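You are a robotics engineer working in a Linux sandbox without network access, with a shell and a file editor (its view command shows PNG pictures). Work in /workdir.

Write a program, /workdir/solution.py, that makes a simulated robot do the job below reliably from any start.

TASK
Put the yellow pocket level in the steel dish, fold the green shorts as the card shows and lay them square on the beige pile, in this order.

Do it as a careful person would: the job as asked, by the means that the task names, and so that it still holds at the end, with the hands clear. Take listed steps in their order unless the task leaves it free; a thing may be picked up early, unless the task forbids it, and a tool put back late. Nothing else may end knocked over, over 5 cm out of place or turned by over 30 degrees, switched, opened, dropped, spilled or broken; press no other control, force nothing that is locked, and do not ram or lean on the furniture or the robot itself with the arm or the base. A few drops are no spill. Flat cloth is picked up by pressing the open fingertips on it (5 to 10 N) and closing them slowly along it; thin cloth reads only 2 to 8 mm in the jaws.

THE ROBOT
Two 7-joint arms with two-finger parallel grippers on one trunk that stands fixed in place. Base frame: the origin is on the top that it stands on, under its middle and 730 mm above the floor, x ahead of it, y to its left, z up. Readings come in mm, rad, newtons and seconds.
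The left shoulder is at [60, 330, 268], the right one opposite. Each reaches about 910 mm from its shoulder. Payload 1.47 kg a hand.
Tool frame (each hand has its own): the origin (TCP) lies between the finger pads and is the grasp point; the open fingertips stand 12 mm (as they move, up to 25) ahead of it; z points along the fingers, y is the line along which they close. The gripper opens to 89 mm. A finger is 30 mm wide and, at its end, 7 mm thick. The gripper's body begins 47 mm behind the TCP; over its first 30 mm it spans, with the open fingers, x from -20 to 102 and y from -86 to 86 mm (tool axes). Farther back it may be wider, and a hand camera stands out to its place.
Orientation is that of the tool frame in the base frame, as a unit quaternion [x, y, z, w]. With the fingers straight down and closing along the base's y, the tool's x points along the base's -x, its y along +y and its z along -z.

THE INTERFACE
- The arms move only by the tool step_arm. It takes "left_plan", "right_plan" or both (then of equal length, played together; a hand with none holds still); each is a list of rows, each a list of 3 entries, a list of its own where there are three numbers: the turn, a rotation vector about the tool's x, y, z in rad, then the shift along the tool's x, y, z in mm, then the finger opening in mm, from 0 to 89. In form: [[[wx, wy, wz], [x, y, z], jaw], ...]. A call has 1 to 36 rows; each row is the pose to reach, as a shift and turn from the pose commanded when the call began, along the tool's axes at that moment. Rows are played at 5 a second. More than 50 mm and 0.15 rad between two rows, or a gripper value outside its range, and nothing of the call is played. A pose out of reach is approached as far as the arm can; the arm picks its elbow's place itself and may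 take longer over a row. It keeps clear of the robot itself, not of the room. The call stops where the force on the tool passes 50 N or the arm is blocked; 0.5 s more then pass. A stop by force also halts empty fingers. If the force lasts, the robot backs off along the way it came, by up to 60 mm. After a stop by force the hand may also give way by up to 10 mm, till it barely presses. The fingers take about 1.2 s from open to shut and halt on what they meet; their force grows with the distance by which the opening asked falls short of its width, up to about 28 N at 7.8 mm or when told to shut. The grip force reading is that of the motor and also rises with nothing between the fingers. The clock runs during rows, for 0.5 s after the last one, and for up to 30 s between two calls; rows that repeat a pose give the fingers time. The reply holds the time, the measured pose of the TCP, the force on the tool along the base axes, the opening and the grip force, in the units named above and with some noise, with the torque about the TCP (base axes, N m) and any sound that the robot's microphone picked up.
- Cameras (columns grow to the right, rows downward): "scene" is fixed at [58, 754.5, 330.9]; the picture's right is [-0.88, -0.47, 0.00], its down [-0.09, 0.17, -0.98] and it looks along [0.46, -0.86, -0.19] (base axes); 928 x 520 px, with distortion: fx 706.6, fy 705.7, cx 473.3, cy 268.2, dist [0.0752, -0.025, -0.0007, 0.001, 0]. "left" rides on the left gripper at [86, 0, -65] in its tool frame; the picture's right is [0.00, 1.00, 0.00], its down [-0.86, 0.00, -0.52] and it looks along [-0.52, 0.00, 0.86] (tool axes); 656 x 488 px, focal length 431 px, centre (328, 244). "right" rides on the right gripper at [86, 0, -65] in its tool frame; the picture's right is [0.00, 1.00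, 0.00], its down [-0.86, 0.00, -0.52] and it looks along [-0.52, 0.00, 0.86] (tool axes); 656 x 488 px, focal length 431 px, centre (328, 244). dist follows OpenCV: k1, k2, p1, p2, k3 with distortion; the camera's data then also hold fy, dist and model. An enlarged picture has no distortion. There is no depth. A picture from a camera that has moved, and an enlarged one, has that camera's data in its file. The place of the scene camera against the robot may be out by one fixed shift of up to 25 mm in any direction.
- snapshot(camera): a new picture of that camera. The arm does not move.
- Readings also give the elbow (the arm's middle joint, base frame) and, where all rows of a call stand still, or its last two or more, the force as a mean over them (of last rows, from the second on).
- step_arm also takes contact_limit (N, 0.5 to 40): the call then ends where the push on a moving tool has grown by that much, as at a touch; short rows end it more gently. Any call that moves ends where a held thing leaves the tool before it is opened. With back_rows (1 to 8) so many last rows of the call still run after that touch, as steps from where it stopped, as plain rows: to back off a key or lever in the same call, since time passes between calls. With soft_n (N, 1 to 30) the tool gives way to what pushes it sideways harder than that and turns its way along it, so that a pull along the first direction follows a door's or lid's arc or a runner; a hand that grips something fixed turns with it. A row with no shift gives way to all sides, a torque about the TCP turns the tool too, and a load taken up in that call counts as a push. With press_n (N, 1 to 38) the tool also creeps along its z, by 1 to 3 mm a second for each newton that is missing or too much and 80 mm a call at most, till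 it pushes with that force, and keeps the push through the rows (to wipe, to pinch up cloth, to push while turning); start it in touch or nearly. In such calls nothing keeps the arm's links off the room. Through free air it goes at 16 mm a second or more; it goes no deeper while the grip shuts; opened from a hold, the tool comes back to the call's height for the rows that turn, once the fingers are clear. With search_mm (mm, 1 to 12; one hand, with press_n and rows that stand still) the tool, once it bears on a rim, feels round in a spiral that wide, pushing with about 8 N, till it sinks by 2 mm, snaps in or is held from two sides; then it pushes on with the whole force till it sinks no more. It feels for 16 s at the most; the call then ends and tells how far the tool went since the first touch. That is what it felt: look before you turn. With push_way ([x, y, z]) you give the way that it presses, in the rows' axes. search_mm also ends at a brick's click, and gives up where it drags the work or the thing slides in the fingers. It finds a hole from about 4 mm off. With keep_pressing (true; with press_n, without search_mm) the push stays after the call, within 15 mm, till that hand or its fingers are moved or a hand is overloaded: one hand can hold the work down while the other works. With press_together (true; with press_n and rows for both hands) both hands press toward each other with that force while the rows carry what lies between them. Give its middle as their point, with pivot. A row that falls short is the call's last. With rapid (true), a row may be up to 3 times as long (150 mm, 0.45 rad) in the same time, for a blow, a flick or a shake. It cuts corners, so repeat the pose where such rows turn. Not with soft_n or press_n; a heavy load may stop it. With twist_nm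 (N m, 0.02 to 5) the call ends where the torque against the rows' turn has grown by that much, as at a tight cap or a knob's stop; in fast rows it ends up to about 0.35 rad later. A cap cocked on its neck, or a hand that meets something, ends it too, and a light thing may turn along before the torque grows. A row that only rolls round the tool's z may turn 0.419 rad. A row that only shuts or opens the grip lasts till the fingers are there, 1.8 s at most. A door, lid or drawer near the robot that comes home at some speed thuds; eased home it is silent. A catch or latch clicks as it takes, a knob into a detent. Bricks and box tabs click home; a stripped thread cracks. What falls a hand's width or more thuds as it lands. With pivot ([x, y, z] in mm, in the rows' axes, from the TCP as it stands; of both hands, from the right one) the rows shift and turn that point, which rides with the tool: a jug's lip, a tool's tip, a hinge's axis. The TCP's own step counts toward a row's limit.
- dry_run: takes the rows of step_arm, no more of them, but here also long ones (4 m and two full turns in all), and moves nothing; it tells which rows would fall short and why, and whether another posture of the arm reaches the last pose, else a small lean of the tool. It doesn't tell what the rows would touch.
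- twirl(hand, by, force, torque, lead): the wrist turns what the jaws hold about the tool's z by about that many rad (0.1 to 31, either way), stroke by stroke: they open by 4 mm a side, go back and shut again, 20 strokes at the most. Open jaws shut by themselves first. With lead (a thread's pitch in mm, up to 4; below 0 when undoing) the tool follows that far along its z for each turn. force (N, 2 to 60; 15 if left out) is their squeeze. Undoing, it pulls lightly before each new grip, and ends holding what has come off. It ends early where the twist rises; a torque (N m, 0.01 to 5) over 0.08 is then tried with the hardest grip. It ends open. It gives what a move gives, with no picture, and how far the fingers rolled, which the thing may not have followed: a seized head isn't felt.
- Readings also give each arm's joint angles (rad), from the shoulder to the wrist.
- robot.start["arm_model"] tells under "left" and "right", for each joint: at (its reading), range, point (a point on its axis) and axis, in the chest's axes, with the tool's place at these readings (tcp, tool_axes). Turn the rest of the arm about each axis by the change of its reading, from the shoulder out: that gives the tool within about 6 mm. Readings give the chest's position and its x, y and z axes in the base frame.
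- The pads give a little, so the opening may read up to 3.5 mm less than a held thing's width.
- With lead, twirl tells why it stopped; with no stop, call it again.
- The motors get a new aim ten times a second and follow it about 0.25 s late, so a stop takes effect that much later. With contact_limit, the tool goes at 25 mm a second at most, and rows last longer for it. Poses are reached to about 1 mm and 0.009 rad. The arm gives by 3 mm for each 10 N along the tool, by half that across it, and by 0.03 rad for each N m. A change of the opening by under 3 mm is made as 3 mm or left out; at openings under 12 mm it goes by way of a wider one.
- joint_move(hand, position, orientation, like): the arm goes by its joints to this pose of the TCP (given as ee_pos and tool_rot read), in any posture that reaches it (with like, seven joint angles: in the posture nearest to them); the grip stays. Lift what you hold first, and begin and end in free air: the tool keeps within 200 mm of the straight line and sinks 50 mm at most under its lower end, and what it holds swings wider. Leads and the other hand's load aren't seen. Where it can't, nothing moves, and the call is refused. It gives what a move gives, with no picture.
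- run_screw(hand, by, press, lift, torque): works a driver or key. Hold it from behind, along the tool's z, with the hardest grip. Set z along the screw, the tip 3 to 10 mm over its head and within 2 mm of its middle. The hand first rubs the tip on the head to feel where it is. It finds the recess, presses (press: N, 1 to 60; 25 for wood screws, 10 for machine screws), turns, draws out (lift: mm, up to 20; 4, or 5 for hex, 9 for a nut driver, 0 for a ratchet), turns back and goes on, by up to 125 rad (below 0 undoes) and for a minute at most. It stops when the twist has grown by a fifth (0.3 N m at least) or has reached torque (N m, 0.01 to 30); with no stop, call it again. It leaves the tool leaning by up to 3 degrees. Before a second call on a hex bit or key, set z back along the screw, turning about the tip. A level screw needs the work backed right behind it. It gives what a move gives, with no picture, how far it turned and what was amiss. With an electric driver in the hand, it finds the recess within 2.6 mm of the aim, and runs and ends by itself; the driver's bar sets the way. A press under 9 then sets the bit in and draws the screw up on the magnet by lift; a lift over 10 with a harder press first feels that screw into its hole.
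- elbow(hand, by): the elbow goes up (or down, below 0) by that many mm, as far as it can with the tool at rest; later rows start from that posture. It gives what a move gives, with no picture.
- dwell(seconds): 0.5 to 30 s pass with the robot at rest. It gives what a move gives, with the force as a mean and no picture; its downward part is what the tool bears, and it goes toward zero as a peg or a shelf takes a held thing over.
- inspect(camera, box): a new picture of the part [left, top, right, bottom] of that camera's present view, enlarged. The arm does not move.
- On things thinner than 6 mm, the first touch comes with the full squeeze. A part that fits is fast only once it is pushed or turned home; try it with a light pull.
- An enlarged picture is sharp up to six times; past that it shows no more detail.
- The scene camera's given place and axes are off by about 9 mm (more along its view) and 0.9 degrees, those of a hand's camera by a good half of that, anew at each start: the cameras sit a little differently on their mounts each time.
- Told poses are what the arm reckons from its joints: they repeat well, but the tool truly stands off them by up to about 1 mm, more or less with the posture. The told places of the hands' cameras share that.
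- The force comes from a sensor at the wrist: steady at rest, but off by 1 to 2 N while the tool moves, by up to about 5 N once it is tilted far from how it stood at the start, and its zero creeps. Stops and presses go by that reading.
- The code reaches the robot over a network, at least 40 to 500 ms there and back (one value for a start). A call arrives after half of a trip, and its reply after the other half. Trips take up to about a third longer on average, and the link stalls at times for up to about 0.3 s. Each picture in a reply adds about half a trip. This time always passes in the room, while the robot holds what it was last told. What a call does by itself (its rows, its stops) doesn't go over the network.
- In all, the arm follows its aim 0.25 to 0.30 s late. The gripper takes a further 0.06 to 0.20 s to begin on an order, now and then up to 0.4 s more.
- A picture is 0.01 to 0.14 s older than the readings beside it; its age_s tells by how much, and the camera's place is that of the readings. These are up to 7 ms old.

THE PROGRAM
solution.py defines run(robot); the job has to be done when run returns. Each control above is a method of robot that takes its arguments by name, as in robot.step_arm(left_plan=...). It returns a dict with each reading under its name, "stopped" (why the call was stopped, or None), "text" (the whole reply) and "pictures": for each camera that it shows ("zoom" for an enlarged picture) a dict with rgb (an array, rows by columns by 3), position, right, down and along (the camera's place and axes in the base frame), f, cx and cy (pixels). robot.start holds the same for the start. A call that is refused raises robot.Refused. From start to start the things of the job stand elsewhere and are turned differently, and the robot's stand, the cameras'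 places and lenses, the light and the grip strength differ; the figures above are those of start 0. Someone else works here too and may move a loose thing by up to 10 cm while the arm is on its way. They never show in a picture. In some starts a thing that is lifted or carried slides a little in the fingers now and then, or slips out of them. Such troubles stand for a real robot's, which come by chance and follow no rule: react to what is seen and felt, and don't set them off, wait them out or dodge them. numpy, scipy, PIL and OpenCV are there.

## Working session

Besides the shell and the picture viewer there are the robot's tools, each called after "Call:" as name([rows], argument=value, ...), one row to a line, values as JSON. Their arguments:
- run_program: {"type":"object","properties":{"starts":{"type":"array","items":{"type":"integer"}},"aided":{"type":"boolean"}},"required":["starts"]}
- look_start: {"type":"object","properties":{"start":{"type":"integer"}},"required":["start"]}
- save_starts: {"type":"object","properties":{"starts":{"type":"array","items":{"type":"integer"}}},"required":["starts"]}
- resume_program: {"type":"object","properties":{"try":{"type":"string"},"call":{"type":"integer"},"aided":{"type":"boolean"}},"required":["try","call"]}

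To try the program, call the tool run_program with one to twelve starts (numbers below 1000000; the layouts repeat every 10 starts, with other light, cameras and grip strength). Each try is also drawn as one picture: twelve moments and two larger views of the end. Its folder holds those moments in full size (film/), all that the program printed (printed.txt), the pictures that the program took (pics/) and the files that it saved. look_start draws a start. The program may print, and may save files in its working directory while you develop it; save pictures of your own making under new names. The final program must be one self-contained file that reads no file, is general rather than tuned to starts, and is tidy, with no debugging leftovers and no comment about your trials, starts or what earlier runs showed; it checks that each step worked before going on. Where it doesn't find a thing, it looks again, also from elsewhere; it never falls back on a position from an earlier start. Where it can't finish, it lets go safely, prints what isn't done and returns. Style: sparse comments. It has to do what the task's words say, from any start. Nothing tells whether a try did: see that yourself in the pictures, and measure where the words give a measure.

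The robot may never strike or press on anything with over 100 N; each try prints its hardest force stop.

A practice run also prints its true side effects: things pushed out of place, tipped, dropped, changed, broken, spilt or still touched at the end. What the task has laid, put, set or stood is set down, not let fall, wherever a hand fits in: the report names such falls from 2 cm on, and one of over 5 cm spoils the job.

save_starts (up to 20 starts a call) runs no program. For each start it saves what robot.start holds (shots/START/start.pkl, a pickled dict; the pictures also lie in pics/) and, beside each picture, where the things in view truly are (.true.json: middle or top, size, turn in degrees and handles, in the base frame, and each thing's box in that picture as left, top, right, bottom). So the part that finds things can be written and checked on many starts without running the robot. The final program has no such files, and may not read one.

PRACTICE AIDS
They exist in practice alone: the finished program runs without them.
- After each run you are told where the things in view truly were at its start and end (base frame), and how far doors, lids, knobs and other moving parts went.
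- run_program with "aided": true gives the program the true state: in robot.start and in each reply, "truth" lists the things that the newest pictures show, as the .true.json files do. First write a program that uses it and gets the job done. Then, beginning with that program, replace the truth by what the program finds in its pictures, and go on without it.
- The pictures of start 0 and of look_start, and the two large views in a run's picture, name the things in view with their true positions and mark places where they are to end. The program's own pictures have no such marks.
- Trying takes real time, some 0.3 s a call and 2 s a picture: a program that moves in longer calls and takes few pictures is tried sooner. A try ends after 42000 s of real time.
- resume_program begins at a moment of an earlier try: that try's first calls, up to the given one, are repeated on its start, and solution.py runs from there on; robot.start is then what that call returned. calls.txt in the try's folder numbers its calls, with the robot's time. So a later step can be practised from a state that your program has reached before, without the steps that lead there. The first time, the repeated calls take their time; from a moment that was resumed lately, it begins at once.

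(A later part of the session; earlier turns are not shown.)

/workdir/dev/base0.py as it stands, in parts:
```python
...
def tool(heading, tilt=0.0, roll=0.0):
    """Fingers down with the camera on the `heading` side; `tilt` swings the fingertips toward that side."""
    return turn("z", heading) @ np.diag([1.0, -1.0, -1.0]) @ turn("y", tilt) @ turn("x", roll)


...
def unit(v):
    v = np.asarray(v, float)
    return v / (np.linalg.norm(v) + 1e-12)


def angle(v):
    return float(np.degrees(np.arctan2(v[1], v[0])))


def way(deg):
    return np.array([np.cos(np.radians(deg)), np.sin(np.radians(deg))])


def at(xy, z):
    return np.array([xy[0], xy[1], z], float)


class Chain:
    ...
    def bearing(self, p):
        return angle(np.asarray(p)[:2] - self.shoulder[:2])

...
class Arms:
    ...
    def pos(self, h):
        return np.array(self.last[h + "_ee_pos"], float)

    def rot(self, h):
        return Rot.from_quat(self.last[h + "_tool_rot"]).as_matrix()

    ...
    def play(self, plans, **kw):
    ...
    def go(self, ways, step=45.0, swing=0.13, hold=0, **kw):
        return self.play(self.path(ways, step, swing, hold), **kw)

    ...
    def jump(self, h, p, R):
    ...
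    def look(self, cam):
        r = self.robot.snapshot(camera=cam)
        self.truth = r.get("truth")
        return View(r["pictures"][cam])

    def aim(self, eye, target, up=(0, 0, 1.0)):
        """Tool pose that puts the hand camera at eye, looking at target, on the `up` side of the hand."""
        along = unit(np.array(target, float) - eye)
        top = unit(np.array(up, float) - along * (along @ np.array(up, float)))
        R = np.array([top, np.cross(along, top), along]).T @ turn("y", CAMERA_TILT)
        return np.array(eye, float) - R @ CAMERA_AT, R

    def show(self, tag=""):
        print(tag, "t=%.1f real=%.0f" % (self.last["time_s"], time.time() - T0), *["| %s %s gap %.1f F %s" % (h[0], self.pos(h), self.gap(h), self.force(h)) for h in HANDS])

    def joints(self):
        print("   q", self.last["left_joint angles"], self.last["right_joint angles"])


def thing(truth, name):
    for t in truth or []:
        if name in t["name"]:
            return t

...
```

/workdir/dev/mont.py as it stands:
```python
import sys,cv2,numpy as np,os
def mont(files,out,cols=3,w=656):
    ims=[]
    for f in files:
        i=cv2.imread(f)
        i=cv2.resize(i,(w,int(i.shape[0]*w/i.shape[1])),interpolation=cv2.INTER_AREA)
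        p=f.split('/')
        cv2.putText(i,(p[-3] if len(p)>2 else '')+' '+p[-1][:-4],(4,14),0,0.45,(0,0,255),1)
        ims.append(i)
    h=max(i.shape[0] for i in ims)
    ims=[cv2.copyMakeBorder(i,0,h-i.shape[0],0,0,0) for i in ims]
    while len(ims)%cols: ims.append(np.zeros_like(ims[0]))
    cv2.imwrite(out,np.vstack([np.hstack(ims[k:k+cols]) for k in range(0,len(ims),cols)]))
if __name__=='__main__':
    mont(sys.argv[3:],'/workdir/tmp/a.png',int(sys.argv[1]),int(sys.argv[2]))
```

View /workdir/tmp/a.png

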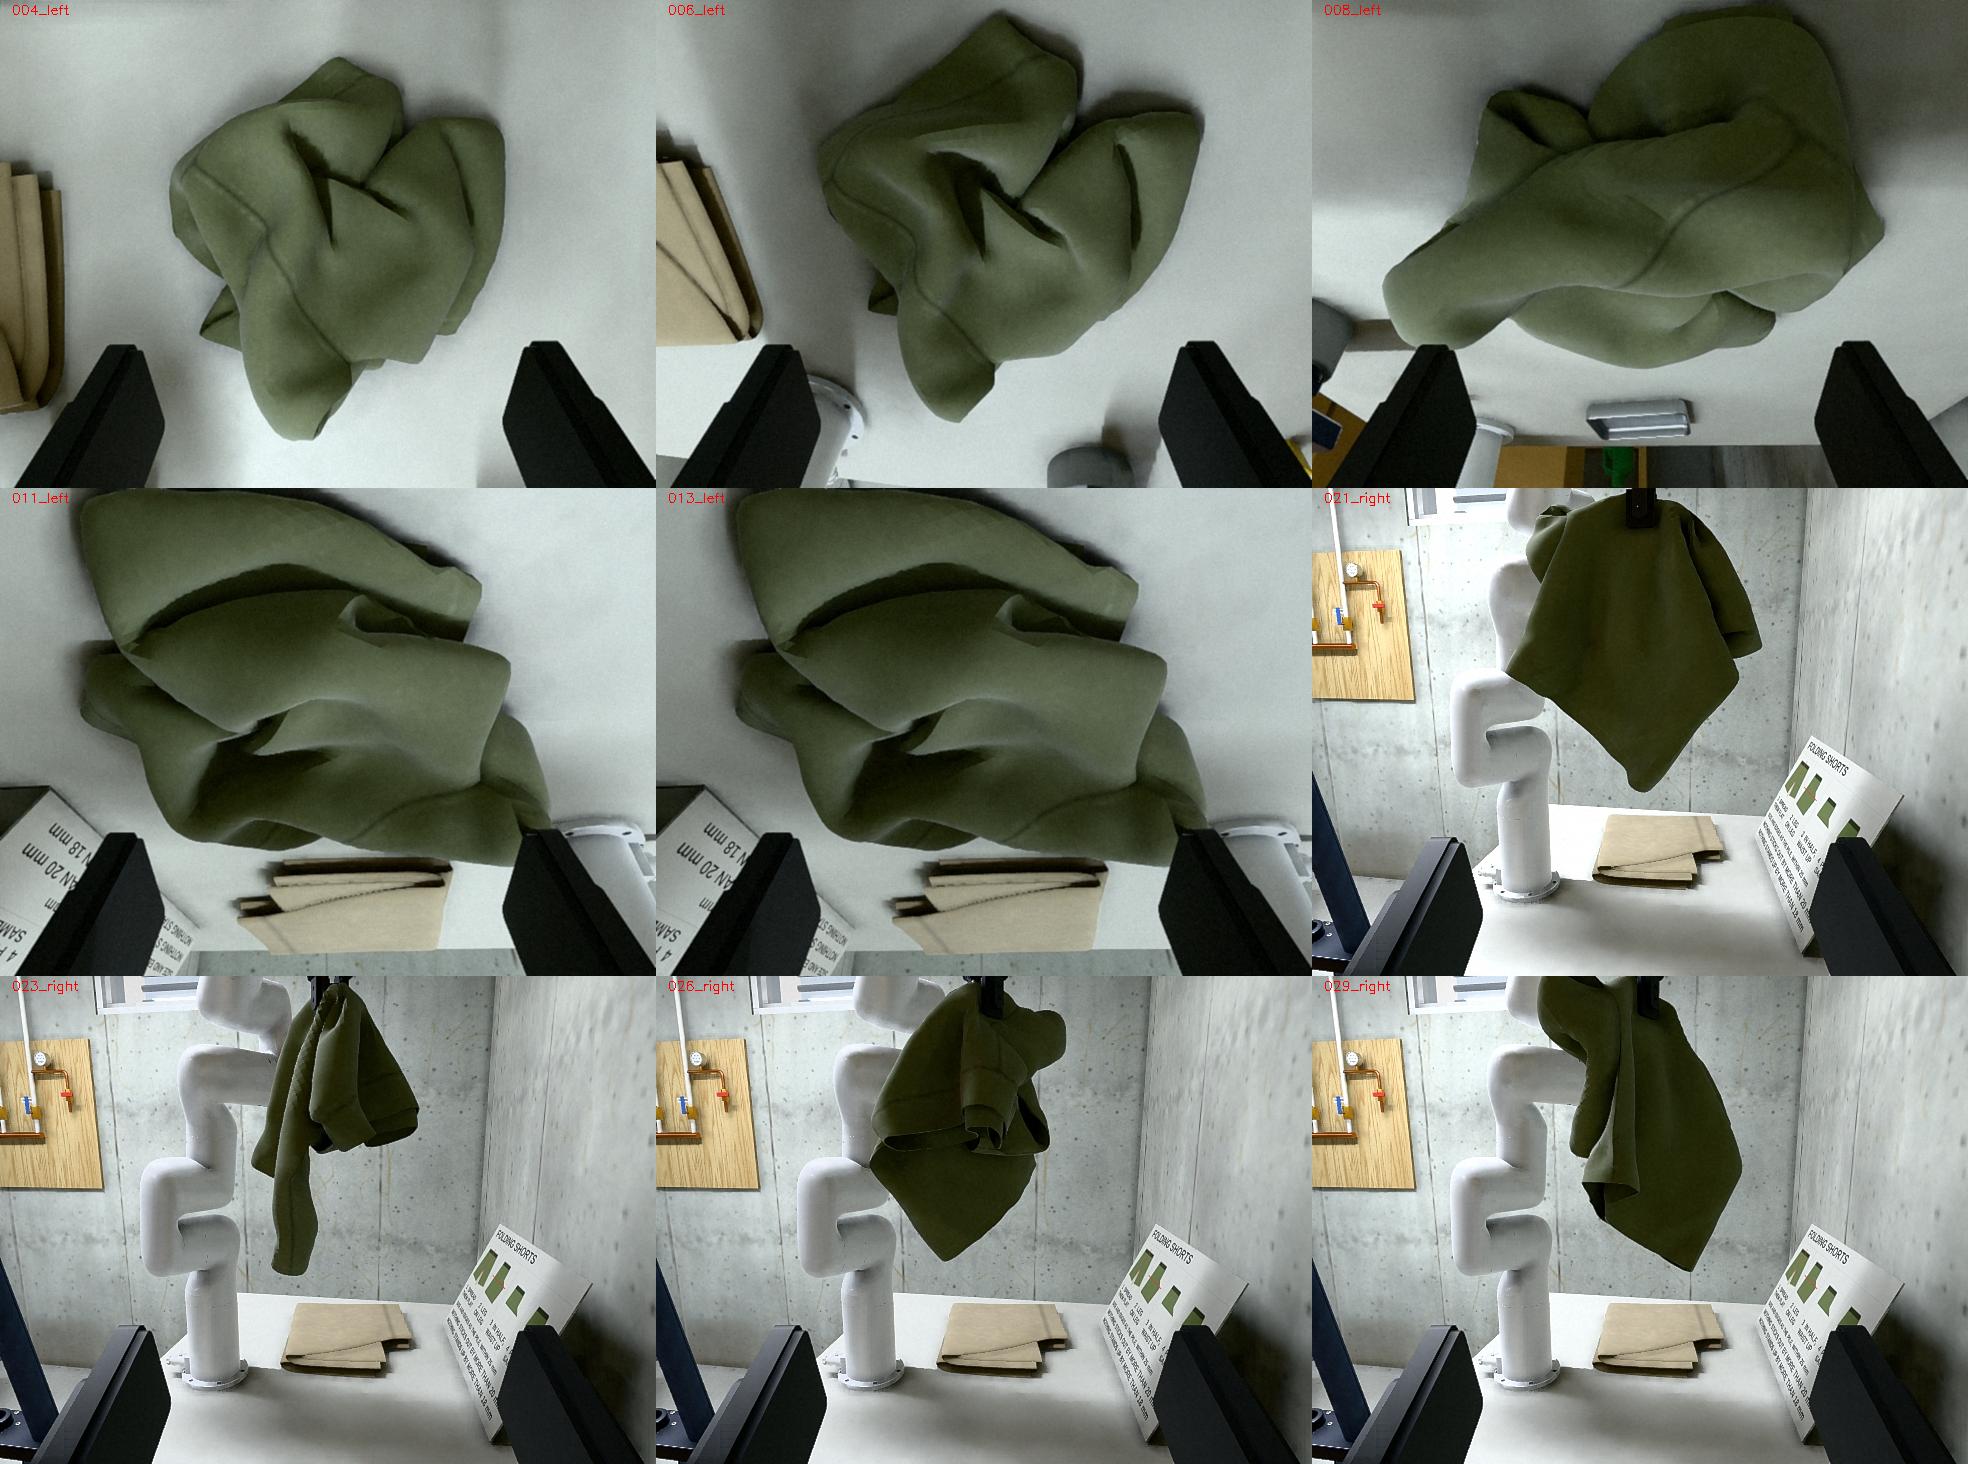

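```bash
cd /workdir/dev && cat > devlib.py <<'EOF'
LAY = [(326,-117),(303,218),(338,153),(294,156),(293,217),(339,148),(302,158),(361,179),(338,-16),(316,119)]

def layout(robot):
    c = np.array(thing(robot.start["truth"], "green")["centre"][:2])
    return int(np.argmin(np.linalg.norm(np.array(LAY) - c, axis=1)))

def tr(A, tag=""):
    g = thing(A.last.get("truth") or A.truth, "green")
    print("   T", tag, "c", g["centre"], "own", g["own_corners"], "neck", g["neck"], "top", g["top_z"], "open", g["lies_open"])
    return g

def tip(jaw):
    return 25 - 13 * (jaw / 89.0) ** 2

def pinch(A, grips, jaw=60, press=7, rows=6):
    """grips: hand -> (xy, R). Hands are already above."""
    A.go({h: [(at(xy, tip(jaw) + 8), R, jaw)] for h, (xy, R) in grips.items()}, step=40); A.show("low")
    plans = {h: [(A.pos(h), A.rot(h), j) for j in [jaw] * 2 + list(np.linspace(jaw, 0, rows + 1)[1:]) + [0]] for h in grips}
    A.play(plans, press_n=press); A.show("pinched")

def top_look(A, h, xy, z=560):
    b = A.chain[h].bearing(xy)
    p, R = A.aim(at(xy, z), at(xy, 0), at(way(b), 0))
    A.jump(h, p, R)
    return A.look(h)
EOF
cat > e3.py <<'EOF'

def run(robot):
    A = Arms(robot)
    k = layout(robot)
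    g = thing(robot.start["truth"], "green")
    c = np.array(g["centre"]); W1 = np.array(g["own_corners"][2]); W2 = np.array(g["own_corners"][3]); N = np.array(g["neck"])
    out = unit((W1 - c)[:2])
    print("layout", k)
    A.jump("left", [300, 400, 400], tool(0))
    g1 = W1[:2] + out * 0
    R1 = tool(angle(out) + 90)
    if k in (2, 6): R1 = tool(angle(out))
    A.jump("right", at(g1, 150), R1); A.joints()
    A.look("right")
    pinch(A, {"right": (g1, R1)})
    if k in (9, 2):
        A.go({"right": [(at(g1, 200), R1), ([350, 50, 500], tool(60, 30)), ([380, 50, 750], tool(60, 85))]}, hold=3); A.show("up"); A.joints()
        for eye in ([330, 500, 450], [600, 300, 450]):
            A.jump("left", *A.aim(np.array(eye, float), [380, 50, 430], (0, 0, 1))); A.show(); A.joints()
            A.look("left"); tr(A)
        A.jump("left", [300, 400, 400], tool(0))
        A.go({"right": [([380, 250, 600], tool(60, 60)), ([380, 100, 300], tool(60, 20)), ([380, -100, 80], tool(60, 0)), ([380, -160, 40], tool(60, 0))]}, hold=1); A.show("laid")
        top_look(A, "left", np.array([330, 150.])); tr(A)
    elif k in (3, 6):
        A.go({"right": [(at(g1, 120), R1), (at(g1 + [0, -120], 150), R1)]}, hold=1); A.show("drag")
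        top_look(A, "left", c[:2]+[0,-50]); tr(A)
        A.go({"right": [(at(g1 + [0, -240], 150), R1)]}, hold=1); A.show("drag")
        A.look("left"); tr(A)
        A.go({"right": [(at(g1 + [-100, -340], 80), R1)]}, hold=1); A.show("drag")
        A.look("left"); tr(A)
    else:
        o2 = unit((N - c)[:2]); R2 = tool(angle(o2) - 90)
        A.go({"right": [(at(g1 + [0, -60], 80), R1)]}, hold=1)
        top_look(A, "left", c[:2], 450); g = tr(A); N = np.array(g["neck"])
        A.jump("left", at(N, 150), R2)
        pinch(A, {"left": (N[:2], R2)})
        A.go({"left": [(at(N, 200),), ([380, 200, 550], tool(0))], "right": [(at(g1+[0,-60], 200),), ([380, 10, 550], tool(0))]}, hold=3); A.show("up"); tr(A)
        A.look("scene"); A.look("left"); A.look("right"); tr(A)
        A.go({"left": [([200, 200, 400], tool(0)), ([520, 200, 60], tool(0))], "right": [([200, 10, 400], tool(0)), ([520, 10, 60], tool(0))]}, hold=1); A.show("laid")
        A.go({"left": [(None, None, 50), ([480, 300, 300],)], "right": [(None, None, 50), ([480, -200, 300],)]})
        top_look(A, "left", np.array([330, 120.])); tr(A)
EOF
cat base0.py model.py devlib.py e3.py > ../solution.py
```

```text
(no output)
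```

Call:
run_program(starts=[9,2,3,6,7], aided=true)

```text
start 9: the program ran to its end; ended at 32 s after 14 calls; force stops 0; side effects: work shorts is still touched; picture: runs/004_start9/film.png
truly, at the start (base frame, mm): yellow pocket level middle [61.0, -172.0, 16.0], turned 145.0 degrees; steel dish top [313.0, -265.0, 4.0], turned -80.0 degrees; green work shorts middle [316.0, 119.0, 27.0], its own corners (two of the hem, then the upper outer ends) [[280.0, 135.0, 1.0], [277.0, 29.0, 1.0], [454.0, 106.0, 2.0], [337.0, 194.0, 1.0]], the middle of its top edge [381.0, 239.0, 1.0], 24% lying open; steel dish middle [313.0, -265.0, 10.0], turned -80.0 degrees; folding card middle [616.0, 419.0, 130.0], turned -86.0 degrees
truly, at the end (base frame, mm): yellow pocket level middle [61.0, -172.0, 16.0], turned 145.0 degrees; steel dish top [313.0, -265.0, 4.0], turned -80.0 degrees; green work shorts middle [363.0, 66.0, 19.0], its own corners (two of the hem, then the upper outer ends) [[330.0, 297.0, 2.0], [370.0, 132.0, 1.0], [378.0, -163.0, 5.0], [479.0, 77.0, 2.0]], the middle of its top edge [464.0, -45.0, 2.0], 38% lying open; steel dish middle [313.0, -265.0, 10.0], turned -80.0 degrees
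layout 9
   q [-0.267, -0.723, -0.01, 2.155, -0.005, 1.71, -0.274] [0.82, 0.466, 0.021, 1.644, -0.014, 1.03, -0.634]
low t=8.3 real=42 | l [300.  400.  399.7] gap 88.8 F [-0.4  0.2 -0.5] | r [453.4 105.6  28.1] gap 60.0 F [-0.1  0.1  2.2]
pinched t=17.2 real=254 | l [300.  400.  399.8] gap 88.8 F [-0.2  0.2 -0.4] | r [454.2 106.8  30.8] gap 6.0 F [-0.7  0.7  7. ]
up t=22.6 real=371 | l [300.  400.  399.7] gap 88.8 F [-0.3  0.3 -0.4] | r [380.3  55.7 746.7] gap 4.3 F [ 0.   0.  -3.1]
   q [-0.267, -0.723, -0.01, 2.155, -0.005, 1.71, -0.274] [0.944, -0.422, -0.059, 1.785, 0.447, 0.342, -0.464]
   refused it found no way there; nothing moved
 t=22.6 real=376 | l [300.  400.  399.7] gap 88.8 F [-0.3  0.3 -0.4] | r [380.3  55.7 746.7] gap 4.3 F [ 0.   0.  -3.1]
   q [-0.267, -0.723, -0.01, 2.155, -0.005, 1.71, -0.274] [0.944, -0.422, -0.059, 1.785, 0.447, 0.342, -0.464]
   T  c [391.0, 100.0, 509.0] own [[330.0, 111.0, 210.0], [390.0, 44.0, 333.0], [400.0, 86.0, 736.0], [469.0, 56.0, 509.0]] neck [428.0, 40.0, 642.0] top 782.0 open 0.12
   refused it found no way there; nothing moved
 t=22.6 real=386 | l [300.  400.  399.7] gap 88.8 F [-0.3  0.3 -0.4] | r [380.3  55.7 746.7] gap 4.3 F [ 0.   0.  -3.1]
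   q [-0.267, -0.723, -0.01, 2.155, -0.005, 1.71, -0.274] [0.944, -0.422, -0.059, 1.785, 0.447, 0.342, -0.464]
   T  c [391.0, 100.0, 509.0] own [[330.0, 111.0, 210.0], [390.0, 44.0, 333.0], [400.0, 86.0, 736.0], [469.0, 56.0, 509.0]] neck [428.0, 40.0, 642.0] top 782.0 open 0.12
laid t=29.7 real=492 | l [300.1 399.8 399.7] gap 88.8 F [-0.3  0.2 -0.4] | r [ 382.6 -160.3   41.2] gap 4.3 F [0.4 1.1 0.7]
   T  c [363.0, 66.0, 19.0] own [[330.0, 297.0, 2.0], [370.0, 132.0, 1.0], [378.0, -163.0, 5.0], [479.0, 77.0, 2.0]] neck [464.0, -45.0, 2.0] top 64.0 open 0.38

start 2: the program ran to its end; ended at 31 s after 14 calls; force stops 0; side effects: work shorts is still touched; picture: runs/004_start2/film.png
truly, at the start (base frame, mm): yellow pocket level middle [344.0, -123.0, 16.0], turned -94.0 degrees; steel dish top [266.0, -310.0, 4.0], turned -64.0 degrees; green work shorts middle [338.0, 153.0, 27.0], its own corners (two of the hem, then the upper outer ends) [[308.0, 180.0, 1.0], [273.0, 79.0, 1.0], [465.0, 99.0, 2.0], [381.0, 219.0, 1.0]], the middle of its top edge [436.0, 248.0, 1.0], 24% lying open; steel dish middle [266.0, -310.0, 10.0], turned -64.0 degrees; folding card middle [626.0, 422.0, 130.0], turned -94.0 degrees
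truly, at the end (base frame, mm): yellow pocket level middle [328.0, -164.0, 16.0], turned -103.0 degrees; steel dish top [266.0, -310.0, 4.0], turned -64.0 degrees; green work shorts middle [365.0, 22.0, 21.0], its own corners (two of the hem, then the upper outer ends) [[334.0, 206.0, 1.0], [439.0, 128.0, 2.0], [372.0, -139.0, 21.0], [471.0, 59.0, 31.0]], the middle of its top edge [377.0, -64.0, 32.0], 30% lying open; steel dish middle [266.0, -310.0, 10.0], turned -64.0 degrees
layout 2
   q [-0.29, -0.724, 0.002, 2.157, 0.003, 1.709, -0.288] [0.817, 0.473, -0.003, 1.634, 0.003, 1.037, 1.213]
low t=10.4 real=43 | l [299.8 400.  399.5] gap 88.8 F [ 0.1  0.  -0.1] | r [464.9  99.1  27.6] gap 60.1 F [ 0.  -0.5  1.6]
pinched t=14.9 real=176 | l [299.8 400.  399.6] gap 88.8 F [ 0.2 -0.1 -0.1] | r [465.6  99.7  30.1] gap 6.0 F [-0.2 -1.7  7.1]
up t=21.1 real=298 | l [299.9 400.  399.5] gap 88.8 F [0.1 0.  0. ] | r [378.7  52.8 745.1] gap 4.3 F [ 0.5 -0.5 -2.9]
   q [-0.29, -0.724, 0.002, 2.157, 0.003, 1.709, -0.288] [1.049, -0.442, -0.134, 1.806, 0.367, 0.325, -0.422]
   refused it found no way there; nothing moved
 t=21.1 real=304 | l [299.9 400.  399.5] gap 88.8 F [0.1 0.  0. ] | r [378.7  52.8 745.1] gap 4.3 F [ 0.5 -0.5 -2.9]
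   q [-0.29, -0.724, 0.002, 2.157, 0.003, 1.709, -0.288] [1.049, -0.442, -0.134, 1.806, 0.367, 0.325, -0.422]
   T  c [392.0, 76.0, 458.0] own [[331.0, 57.0, 136.0], [443.0, 67.0, 308.0], [386.0, 98.0, 747.0], [498.0, 130.0, 474.0]] neck [456.0, 86.0, 603.0] top 773.0 open 0.11
   refused it found no way there; nothing moved
 t=21.1 real=317 | l [299.9 400.  399.5] gap 88.8 F [0.1 0.  0. ] | r [378.7  52.8 745.1] gap 4.3 F [ 0.5 -0.5 -2.9]
   q [-0.29, -0.724, 0.002, 2.157, 0.003, 1.709, -0.288] [1.049, -0.442, -0.134, 1.806, 0.367, 0.325, -0.422]
   T  c [392.0, 76.0, 458.0] own [[331.0, 57.0, 136.0], [443.0, 67.0, 308.0], [386.0, 98.0, 747.0], [498.0, 130.0, 474.0]] neck [456.0, 86.0, 603.0] top 773.0 open 0.11
laid t=28.7 real=447 | l [299.9 400.  399.5] gap 88.8 F [ 0.   0.1 -0.1] | r [ 379.8 -157.6   41. ] gap 4.3 F [0.4 1.6 2.6]
   T  c [365.0, 22.0, 22.0] own [[334.0, 206.0, 1.0], [439.0, 128.0, 2.0], [372.0, -139.0, 21.0], [471.0, 59.0, 31.0]] neck [377.0, -64.0, 32.0] top 74.0 open 0.3

start 3: the program ran to its end; ended at 22 s after 12 calls; force stops 0; side effects: work shorts is still touched; picture: runs/004_start3/film.png
truly, at the start (base frame, mm): yellow pocket level middle [227.0, -83.0, 16.0], turned 154.0 degrees; steel dish top [318.0, -234.0, 4.0], turned -178.0 degrees; green work shorts middle [294.0, 156.0, 27.0], its own corners (two of the hem, then the upper outer ends) [[269.0, 187.0, 1.0], [220.0, 92.0, 1.0], [413.0, 85.0, 2.0], [346.0, 215.0, 1.0]], the middle of its top edge [405.0, 236.0, 1.0], 24% lying open; steel dish middle [318.0, -234.0, 10.0], turned -178.0 degrees; folding card middle [622.0, 508.0, 130.0], turned -87.0 degrees; folded beige shorts middle [355.0, 509.0, 24.0], turned -98.0 degrees; folded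 beige shorts middle [337.0, 506.0, 8.0], turned -100.0 degrees
truly, at the end (base frame, mm): yellow pocket level middle [225.0, -84.0, 16.0], turned 152.0 degrees; green work shorts middle [325.0, -43.0, 28.0], its own corners (two of the hem, then the upper outer ends) [[317.0, 102.0, 1.0], [235.0, 31.0, 2.0], [312.0, -258.0, 59.0], [402.0, -71.0, 1.0]], the middle of its top edge [404.0, -161.0, 3.0], 28% lying open; steel dish middle [318.0, -234.0, 10.0], turned -178.0 degrees
layout 3
   q [-0.262, -0.726, -0.012, 2.155, -0.009, 1.71, -0.276] [0.864, 0.328, 0.003, 1.85, -0.003, 0.965, -0.164]
low t=9.0 real=45 | l [299.6 399.8 400. ] gap 88.7 F [ 0.2  0.  -0.2] | r [412.8  85.1  27.7] gap 60.5 F [-0.7  0.1  1.9]
pinched t=13.4 real=171 | l [299.6 399.9 400.1] gap 88.7 F [ 0.3  0.1 -0.1] | r [414.2  87.   30.1] gap 6.8 F [-0.9  0.1  8. ]
drag t=15.3 real=209 | l [299.7 399.7 400. ] gap 88.7 F [ 0.3  0.  -0.2] | r [411.1 -37.4 145.3] gap 5.4 F [-0.3  1.  -0.5]
   T  c [325.0, 97.0, 37.0] own [[277.0, 182.0, 1.0], [220.0, 92.0, 1.0], [409.0, -40.0, 126.0], [402.0, 105.0, 1.0]] neck [455.0, 42.0, 8.0] top 151.0 open 0.26
drag t=19.4 real=285 | l [265.1 133.3 459.8] gap 88.7 F [ 0.6 -0.2 -0.3] | r [ 413.4 -154.9  150.4] gap 5.4 F [-0.2  0.5 -1. ]
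   T  c [347.0, 20.0, 38.0] own [[300.0, 146.0, 1.0], [234.0, 60.0, 2.0], [411.0, -158.0, 131.0], [418.0, 5.0, 1.0]] neck [455.0, -81.0, 9.0] top 156.0 open 0.28
drag t=21.5 real=334 | l [265.1 133.3 459.9] gap 88.7 F [ 0.7 -0.2 -0.2] | r [ 313.5 -254.7   78.9] gap 5.4 F [ 0.   0.9 -0.2]
   T  c [325.0, -43.0, 28.0] own [[317.0, 102.0, 1.0], [235.0, 31.0, 2.0], [312.0, -258.0, 59.0], [402.0, -71.0, 1.0]] neck [404.0, -161.0, 3.0] top 84.0 open 0.28

start 6: the program ran to its end; ended at 22 s after 12 calls; force stops 0; side effects: work shorts is still touched; picture: runs/004_start6/film.png
truly, at the start (base frame, mm): yellow pocket level middle [276.0, -66.0, 16.0], turned -144.0 degrees; steel dish top [323.0, -267.0, 4.0], turned -109.0 degrees; green work shorts middle [302.0, 158.0, 27.0], its own corners (two of the hem, then the upper outer ends) [[271.0, 183.0, 1.0], [240.0, 81.0, 1.0], [432.0, 109.0, 2.0], [342.0, 224.0, 1.0]], the middle of its top edge [396.0, 256.0, 1.0], 24% lying open; steel dish middle [323.0, -267.0, 10.0], turned -109.0 degrees
truly, at the end (base frame, mm): yellow pocket level middle [271.0, -73.0, 16.0], turned -146.0 degrees; steel dish top [323.0, -267.0, 4.0], turned -109.0 degrees; green work shorts middle [304.0, -3.0, 30.0], its own corners (two of the hem, then the upper outer ends) [[290.0, 144.0, 1.0], [247.0, 47.0, 1.0], [332.0, -229.0, 52.0], [394.0, -16.0, 2.0]], the middle of its top edge [374.0, -119.0, 3.0], 25% lying open; steel dish middle [323.0, -267.0, 10.0], turned -109.0 degrees
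layout 6
   q [-0.264, -0.721, -0.01, 2.152, -0.009, 1.712, -0.272] [0.873, 0.424, -0.003, 1.707, 0.002, 1.014, 1.232]
low t=9.9 real=41 | l [300.2 400.2 400. ] gap 88.8 F [ 0.2 -0.1  0.1] | r [432.5 109.4  28.3] gap 59.6 F [-0.2  0.3  1. ]
pinched t=14.5 real=172 | l [300.2 400.2 400. ] gap 88.8 F [ 0.2 -0.1  0.2] | r [433.2 110.1  28.9] gap 6.7 F [-0.6 -0.8  6.9]
drag t=16.6 real=212 | l [300.3 400.1 399.9] gap 88.8 F [ 0.2 -0.1  0.1] | r [431.  -11.7 145.5] gap 6.3 F [-0.3  0.4 -0.9]
   T  c [316.0, 114.0, 40.0] own [[273.0, 181.0, 1.0], [240.0, 81.0, 1.0], [430.0, -10.0, 120.0], [395.0, 148.0, 1.0]] neck [406.0, 81.0, 18.0] top 147.0 open 0.22
drag t=20.3 real=296 | l [272.5 135.5 459.7] gap 88.8 F [0.5 0.6 0.5] | r [ 432.6 -131.8  149.6] gap 6.3 F [-0.3  0.3 -0.8]
   T  c [324.0, 52.0, 42.0] own [[279.0, 174.0, 1.0], [243.0, 75.0, 1.0], [432.0, -130.0, 123.0], [407.0, 57.0, 1.0]] neck [406.0, -38.0, 19.0] top 151.0 open 0.24
drag t=22.2 real=341 | l [272.4 135.4 459.7] gap 88.8 F [0.4 0.6 0.5] | r [ 332.2 -230.7   79.1] gap 6.7 F [ 0.2  1.  -0.2]
   T  c [304.0, -3.0, 30.0] own [[290.0, 144.0, 1.0], [247.0, 47.0, 1.0], [331.0, -229.0, 52.0], [394.0, -16.0, 2.0]] neck [374.0, -119.0, 3.0] top 80.0 open 0.25

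start 7: the program ran to its end; ended at 40 s after 19 calls; force stops 0; side effects: none; picture: runs/004_start7/film.png
truly, at the start (base frame, mm): yellow pocket level middle [198.0, -185.0, 16.0], turned -168.0 degrees; steel dish top [330.0, -230.0, 4.0], turned -153.0 degrees; green work shorts middle [361.0, 179.0, 27.0], its own corners (two of the hem, then the upper outer ends) [[331.0, 205.0, 1.0], [298.0, 104.0, 1.0], [490.0, 127.0, 2.0], [403.0, 245.0, 1.0]], the middle of its top edge [457.0, 275.0, 1.0], 24% lying open; steel dish middle [330.0, -230.0, 10.0], turned -153.0 degrees
truly, at the end (base frame, mm): yellow pocket level middle [198.0, -185.0, 16.0], turned -168.0 degrees; steel dish top [330.0, -230.0, 4.0], turned -153.0 degrees; green work shorts middle [227.0, 13.0, 25.0], its own corners (two of the hem, then the upper outer ends) [[304.0, 160.0, 1.0], [168.0, -29.0, 1.0], [218.0, -81.0, 10.0], [220.0, -77.0, 14.0]], the middle of its top edge [284.0, -93.0, 3.0], 27% lying open; steel dish middle [330.0, -230.0, 10.0], turned -153.0 degrees
layout 7
   q [-0.279, -0.719, 0.0, 2.15, -0.003, 1.714, -0.283] [0.808, 0.607, 0.012, 1.422, -0.012, 1.112, -0.365]
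low t=8.9 real=45 | l [299.9 399.6 400.3] gap 89.0 F [-0.1 -0.2 -0.2] | r [489.9 127.7  28.5] gap 59.5 F [ 0.  -0.6  1.9]
pinched t=13.4 real=173 | l [300.  399.6 400.4] gap 89.0 F [-0.3  0.  -0.1] | r [490.2 129.7  32.6] gap 6.1 F [0.  1.  7.3]
   T  c [373.0, 159.0, 27.0] own [[331.0, 205.0, 1.0], [298.0, 104.0, 1.0], [490.0, 63.0, 37.0], [429.0, 222.0, 1.0]] neck [484.0, 203.0, 2.0] top 86.0 open 0.25
low t=21.6 real=348 | l [492.5 201.4  39. ] gap 59.5 F [ 5.7  0.7 17.2] | r [482.3  60.   60.1] gap 3.8 F [ -5.5  -0.3 -16.6]
pinched t=26.4 real=454 | l [489.4 202.3  52.3] gap 3.8 F [6.4 0.  8.1] | r [483.6  64.7  67.4] gap 3.8 F [-6.8  0.  -8.4]
   !! right hand out of reach, approached as far as the arm can: row 14 (row 14: the arm is stretched; short by 17.0 mm and 0.052 rad)
up t=30.1 real=523 | l [372.5 170.7 542.1] gap 4.8 F [  1.8 -32.2  -2.9] | r [384.3  20.  540.4] gap 4.8 F [-1.8 32.4  0.4]
   T  c [358.0, 119.0, 313.0] own [[302.0, 202.0, 35.0], [313.0, 46.0, 111.0], [378.0, 21.0, 497.0], [419.0, 216.0, 392.0]] neck [404.0, 170.0, 473.0] top 537.0 open 0.14
   T  c [358.0, 119.0, 313.0] own [[302.0, 202.0, 35.0], [313.0, 46.0, 111.0], [378.0, 21.0, 497.0], [419.0, 216.0, 392.0]] neck [404.0, 170.0, 473.0] top 537.0 open 0.14
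   stopped: stopped in row 6 (left hand): the held thing left the tool; the commanded pose is now the measured one
laid t=33.8 real=578 | l [214.5 209.9 413. ] gap 0.0 F [-0.1  0.   0. ] | r [219.2  -1.  409.8] gap 3.5 F [-0.1  0.5 -1.4]
   T  c [227.0, 13.0, 25.0] own [[304.0, 160.0, 1.0], [168.0, -29.0, 1.0], [218.0, -81.0, 10.0], [220.0, -77.0, 14.0]] neck [284.0, -93.0, 3.0] top 80.0 open 0.27
```

```bash
cd /workdir/runs; ls 004_start*/pics/*.png | grep -v 000_ | tr '\n' ' '; python3 /workdir/dev/mont.py 3 600 004_start9/pics/003_right.png $(ls 004_start9/pics/*left.png | tail -1) $(ls 004_start2/pics/*left.png | tail -1) $(ls 004_start3/pics/*left.png | tail -3) 004_start9/film/08* 004_start9/film/09* 004_start2/film/08*
```

```text
004_start2/pics/004_right.png 004_start2/pics/011_left.png 004_start2/pics/013_left.png 004_start2/pics/018_left.png 004_start3/pics/004_right.png 004_start3/pics/010_left.png 004_start3/pics/013_left.png 004_start3/pics/015_left.png 004_start6/pics/004_right.png 004_start6/pics/010_left.png 004_start6/pics/013_left.png 004_start6/pics/015_left.png 004_start7/pics/004_right.png 004_start7/pics/010_left.png 004_start7/pics/017_scene.png 004_start7/pics/018_left.png 004_start7/pics/019_right.png 004_start7/pics/024_left.png 004_start9/pics/004_right.png 004_start9/pics/011_left.png 004_start9/pics/013_left.png 004_start9/pics/018_left.png [ WARN:0@0.011] global loadsave.cpp:275 findDecoder imread_('004_start9/pics/003_right.png'): can't open/read file: check file path/integrity
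Traceback (most recent call last):
  File "/workdir/dev/mont.py", line 15, in <module>
    mont(sys.argv[3:],'/workdir/tmp/a.png',int(sys.argv[1]),int(sys.argv[2]))
    ~~~~^^^^^^^^^^^^^^^^^^^^^^^^^^^^^^^^^^^^^^^^^^^^^^^^^^^^^^^^^^^^^^^^^^^^^
  File "/workdir/dev/mont.py", line 6, in mont
    i=cv2.resize(i,(w,int(i.shape[0]*w/i.shape[1])),interpolation=cv2.INTER_AREA)
                          ^^^^^^^
AttributeError: 'NoneType' object has no attribute 'shape'
```

View /workdir/tmp/a.png

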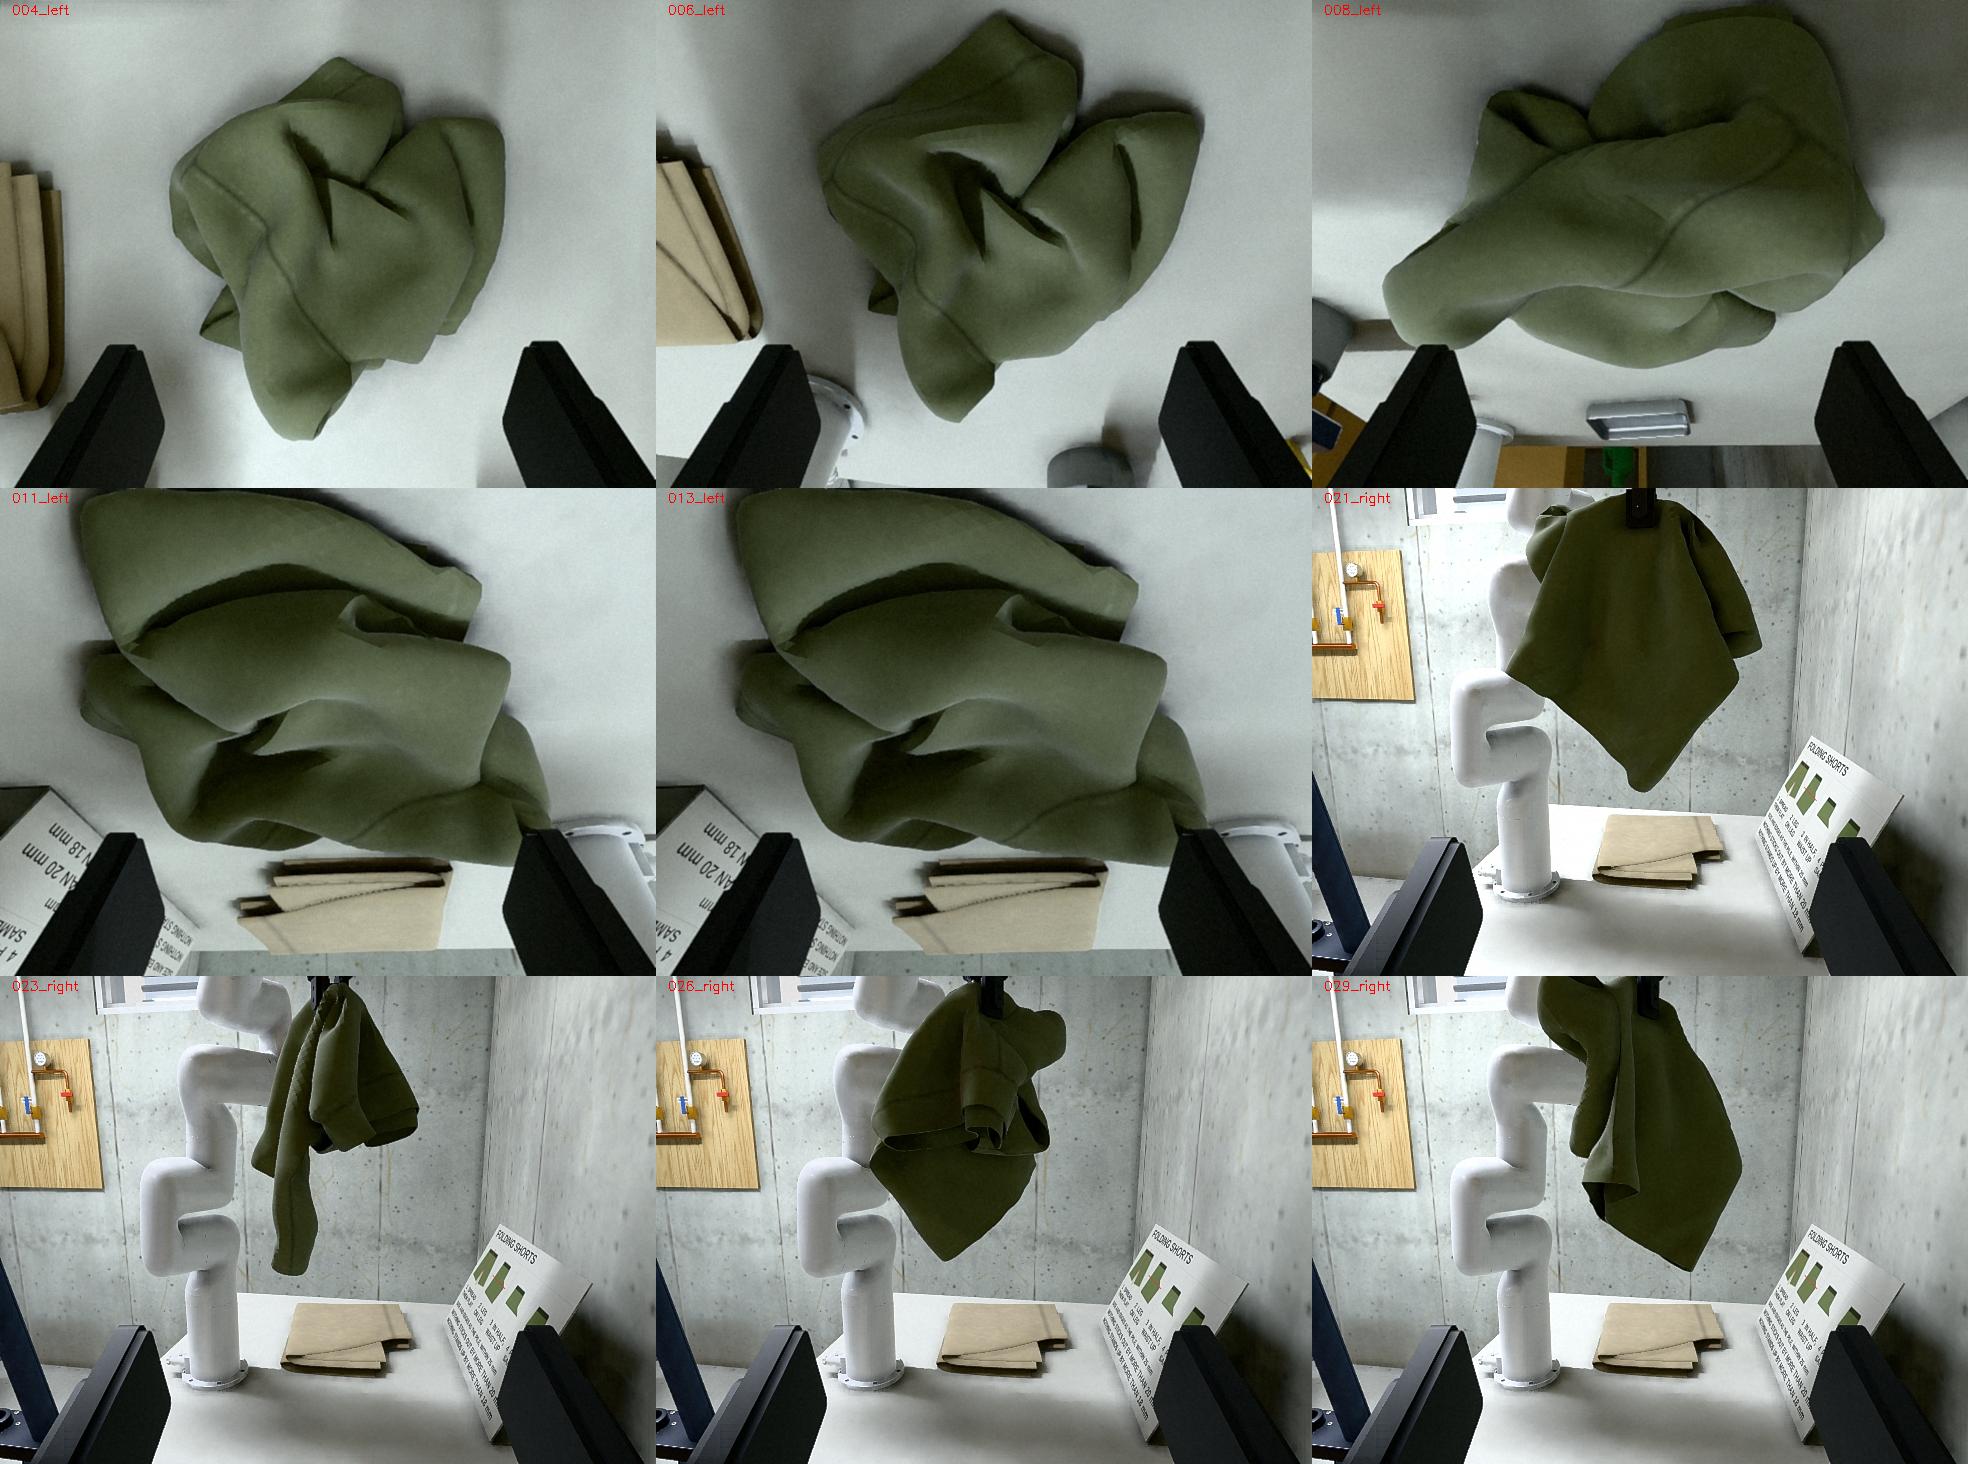

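```bash
cd /workdir/runs; python3 /workdir/dev/mont.py 3 600 004_start9/pics/004_right.png 004_start9/pics/018_left.png 004_start2/pics/018_left.png $(ls 004_start3/pics/*left.png | tail -3) 004_start7/pics/017_scene.png 004_start9/film/08* 004_start2/film/08*
```

```text
(no output)
```

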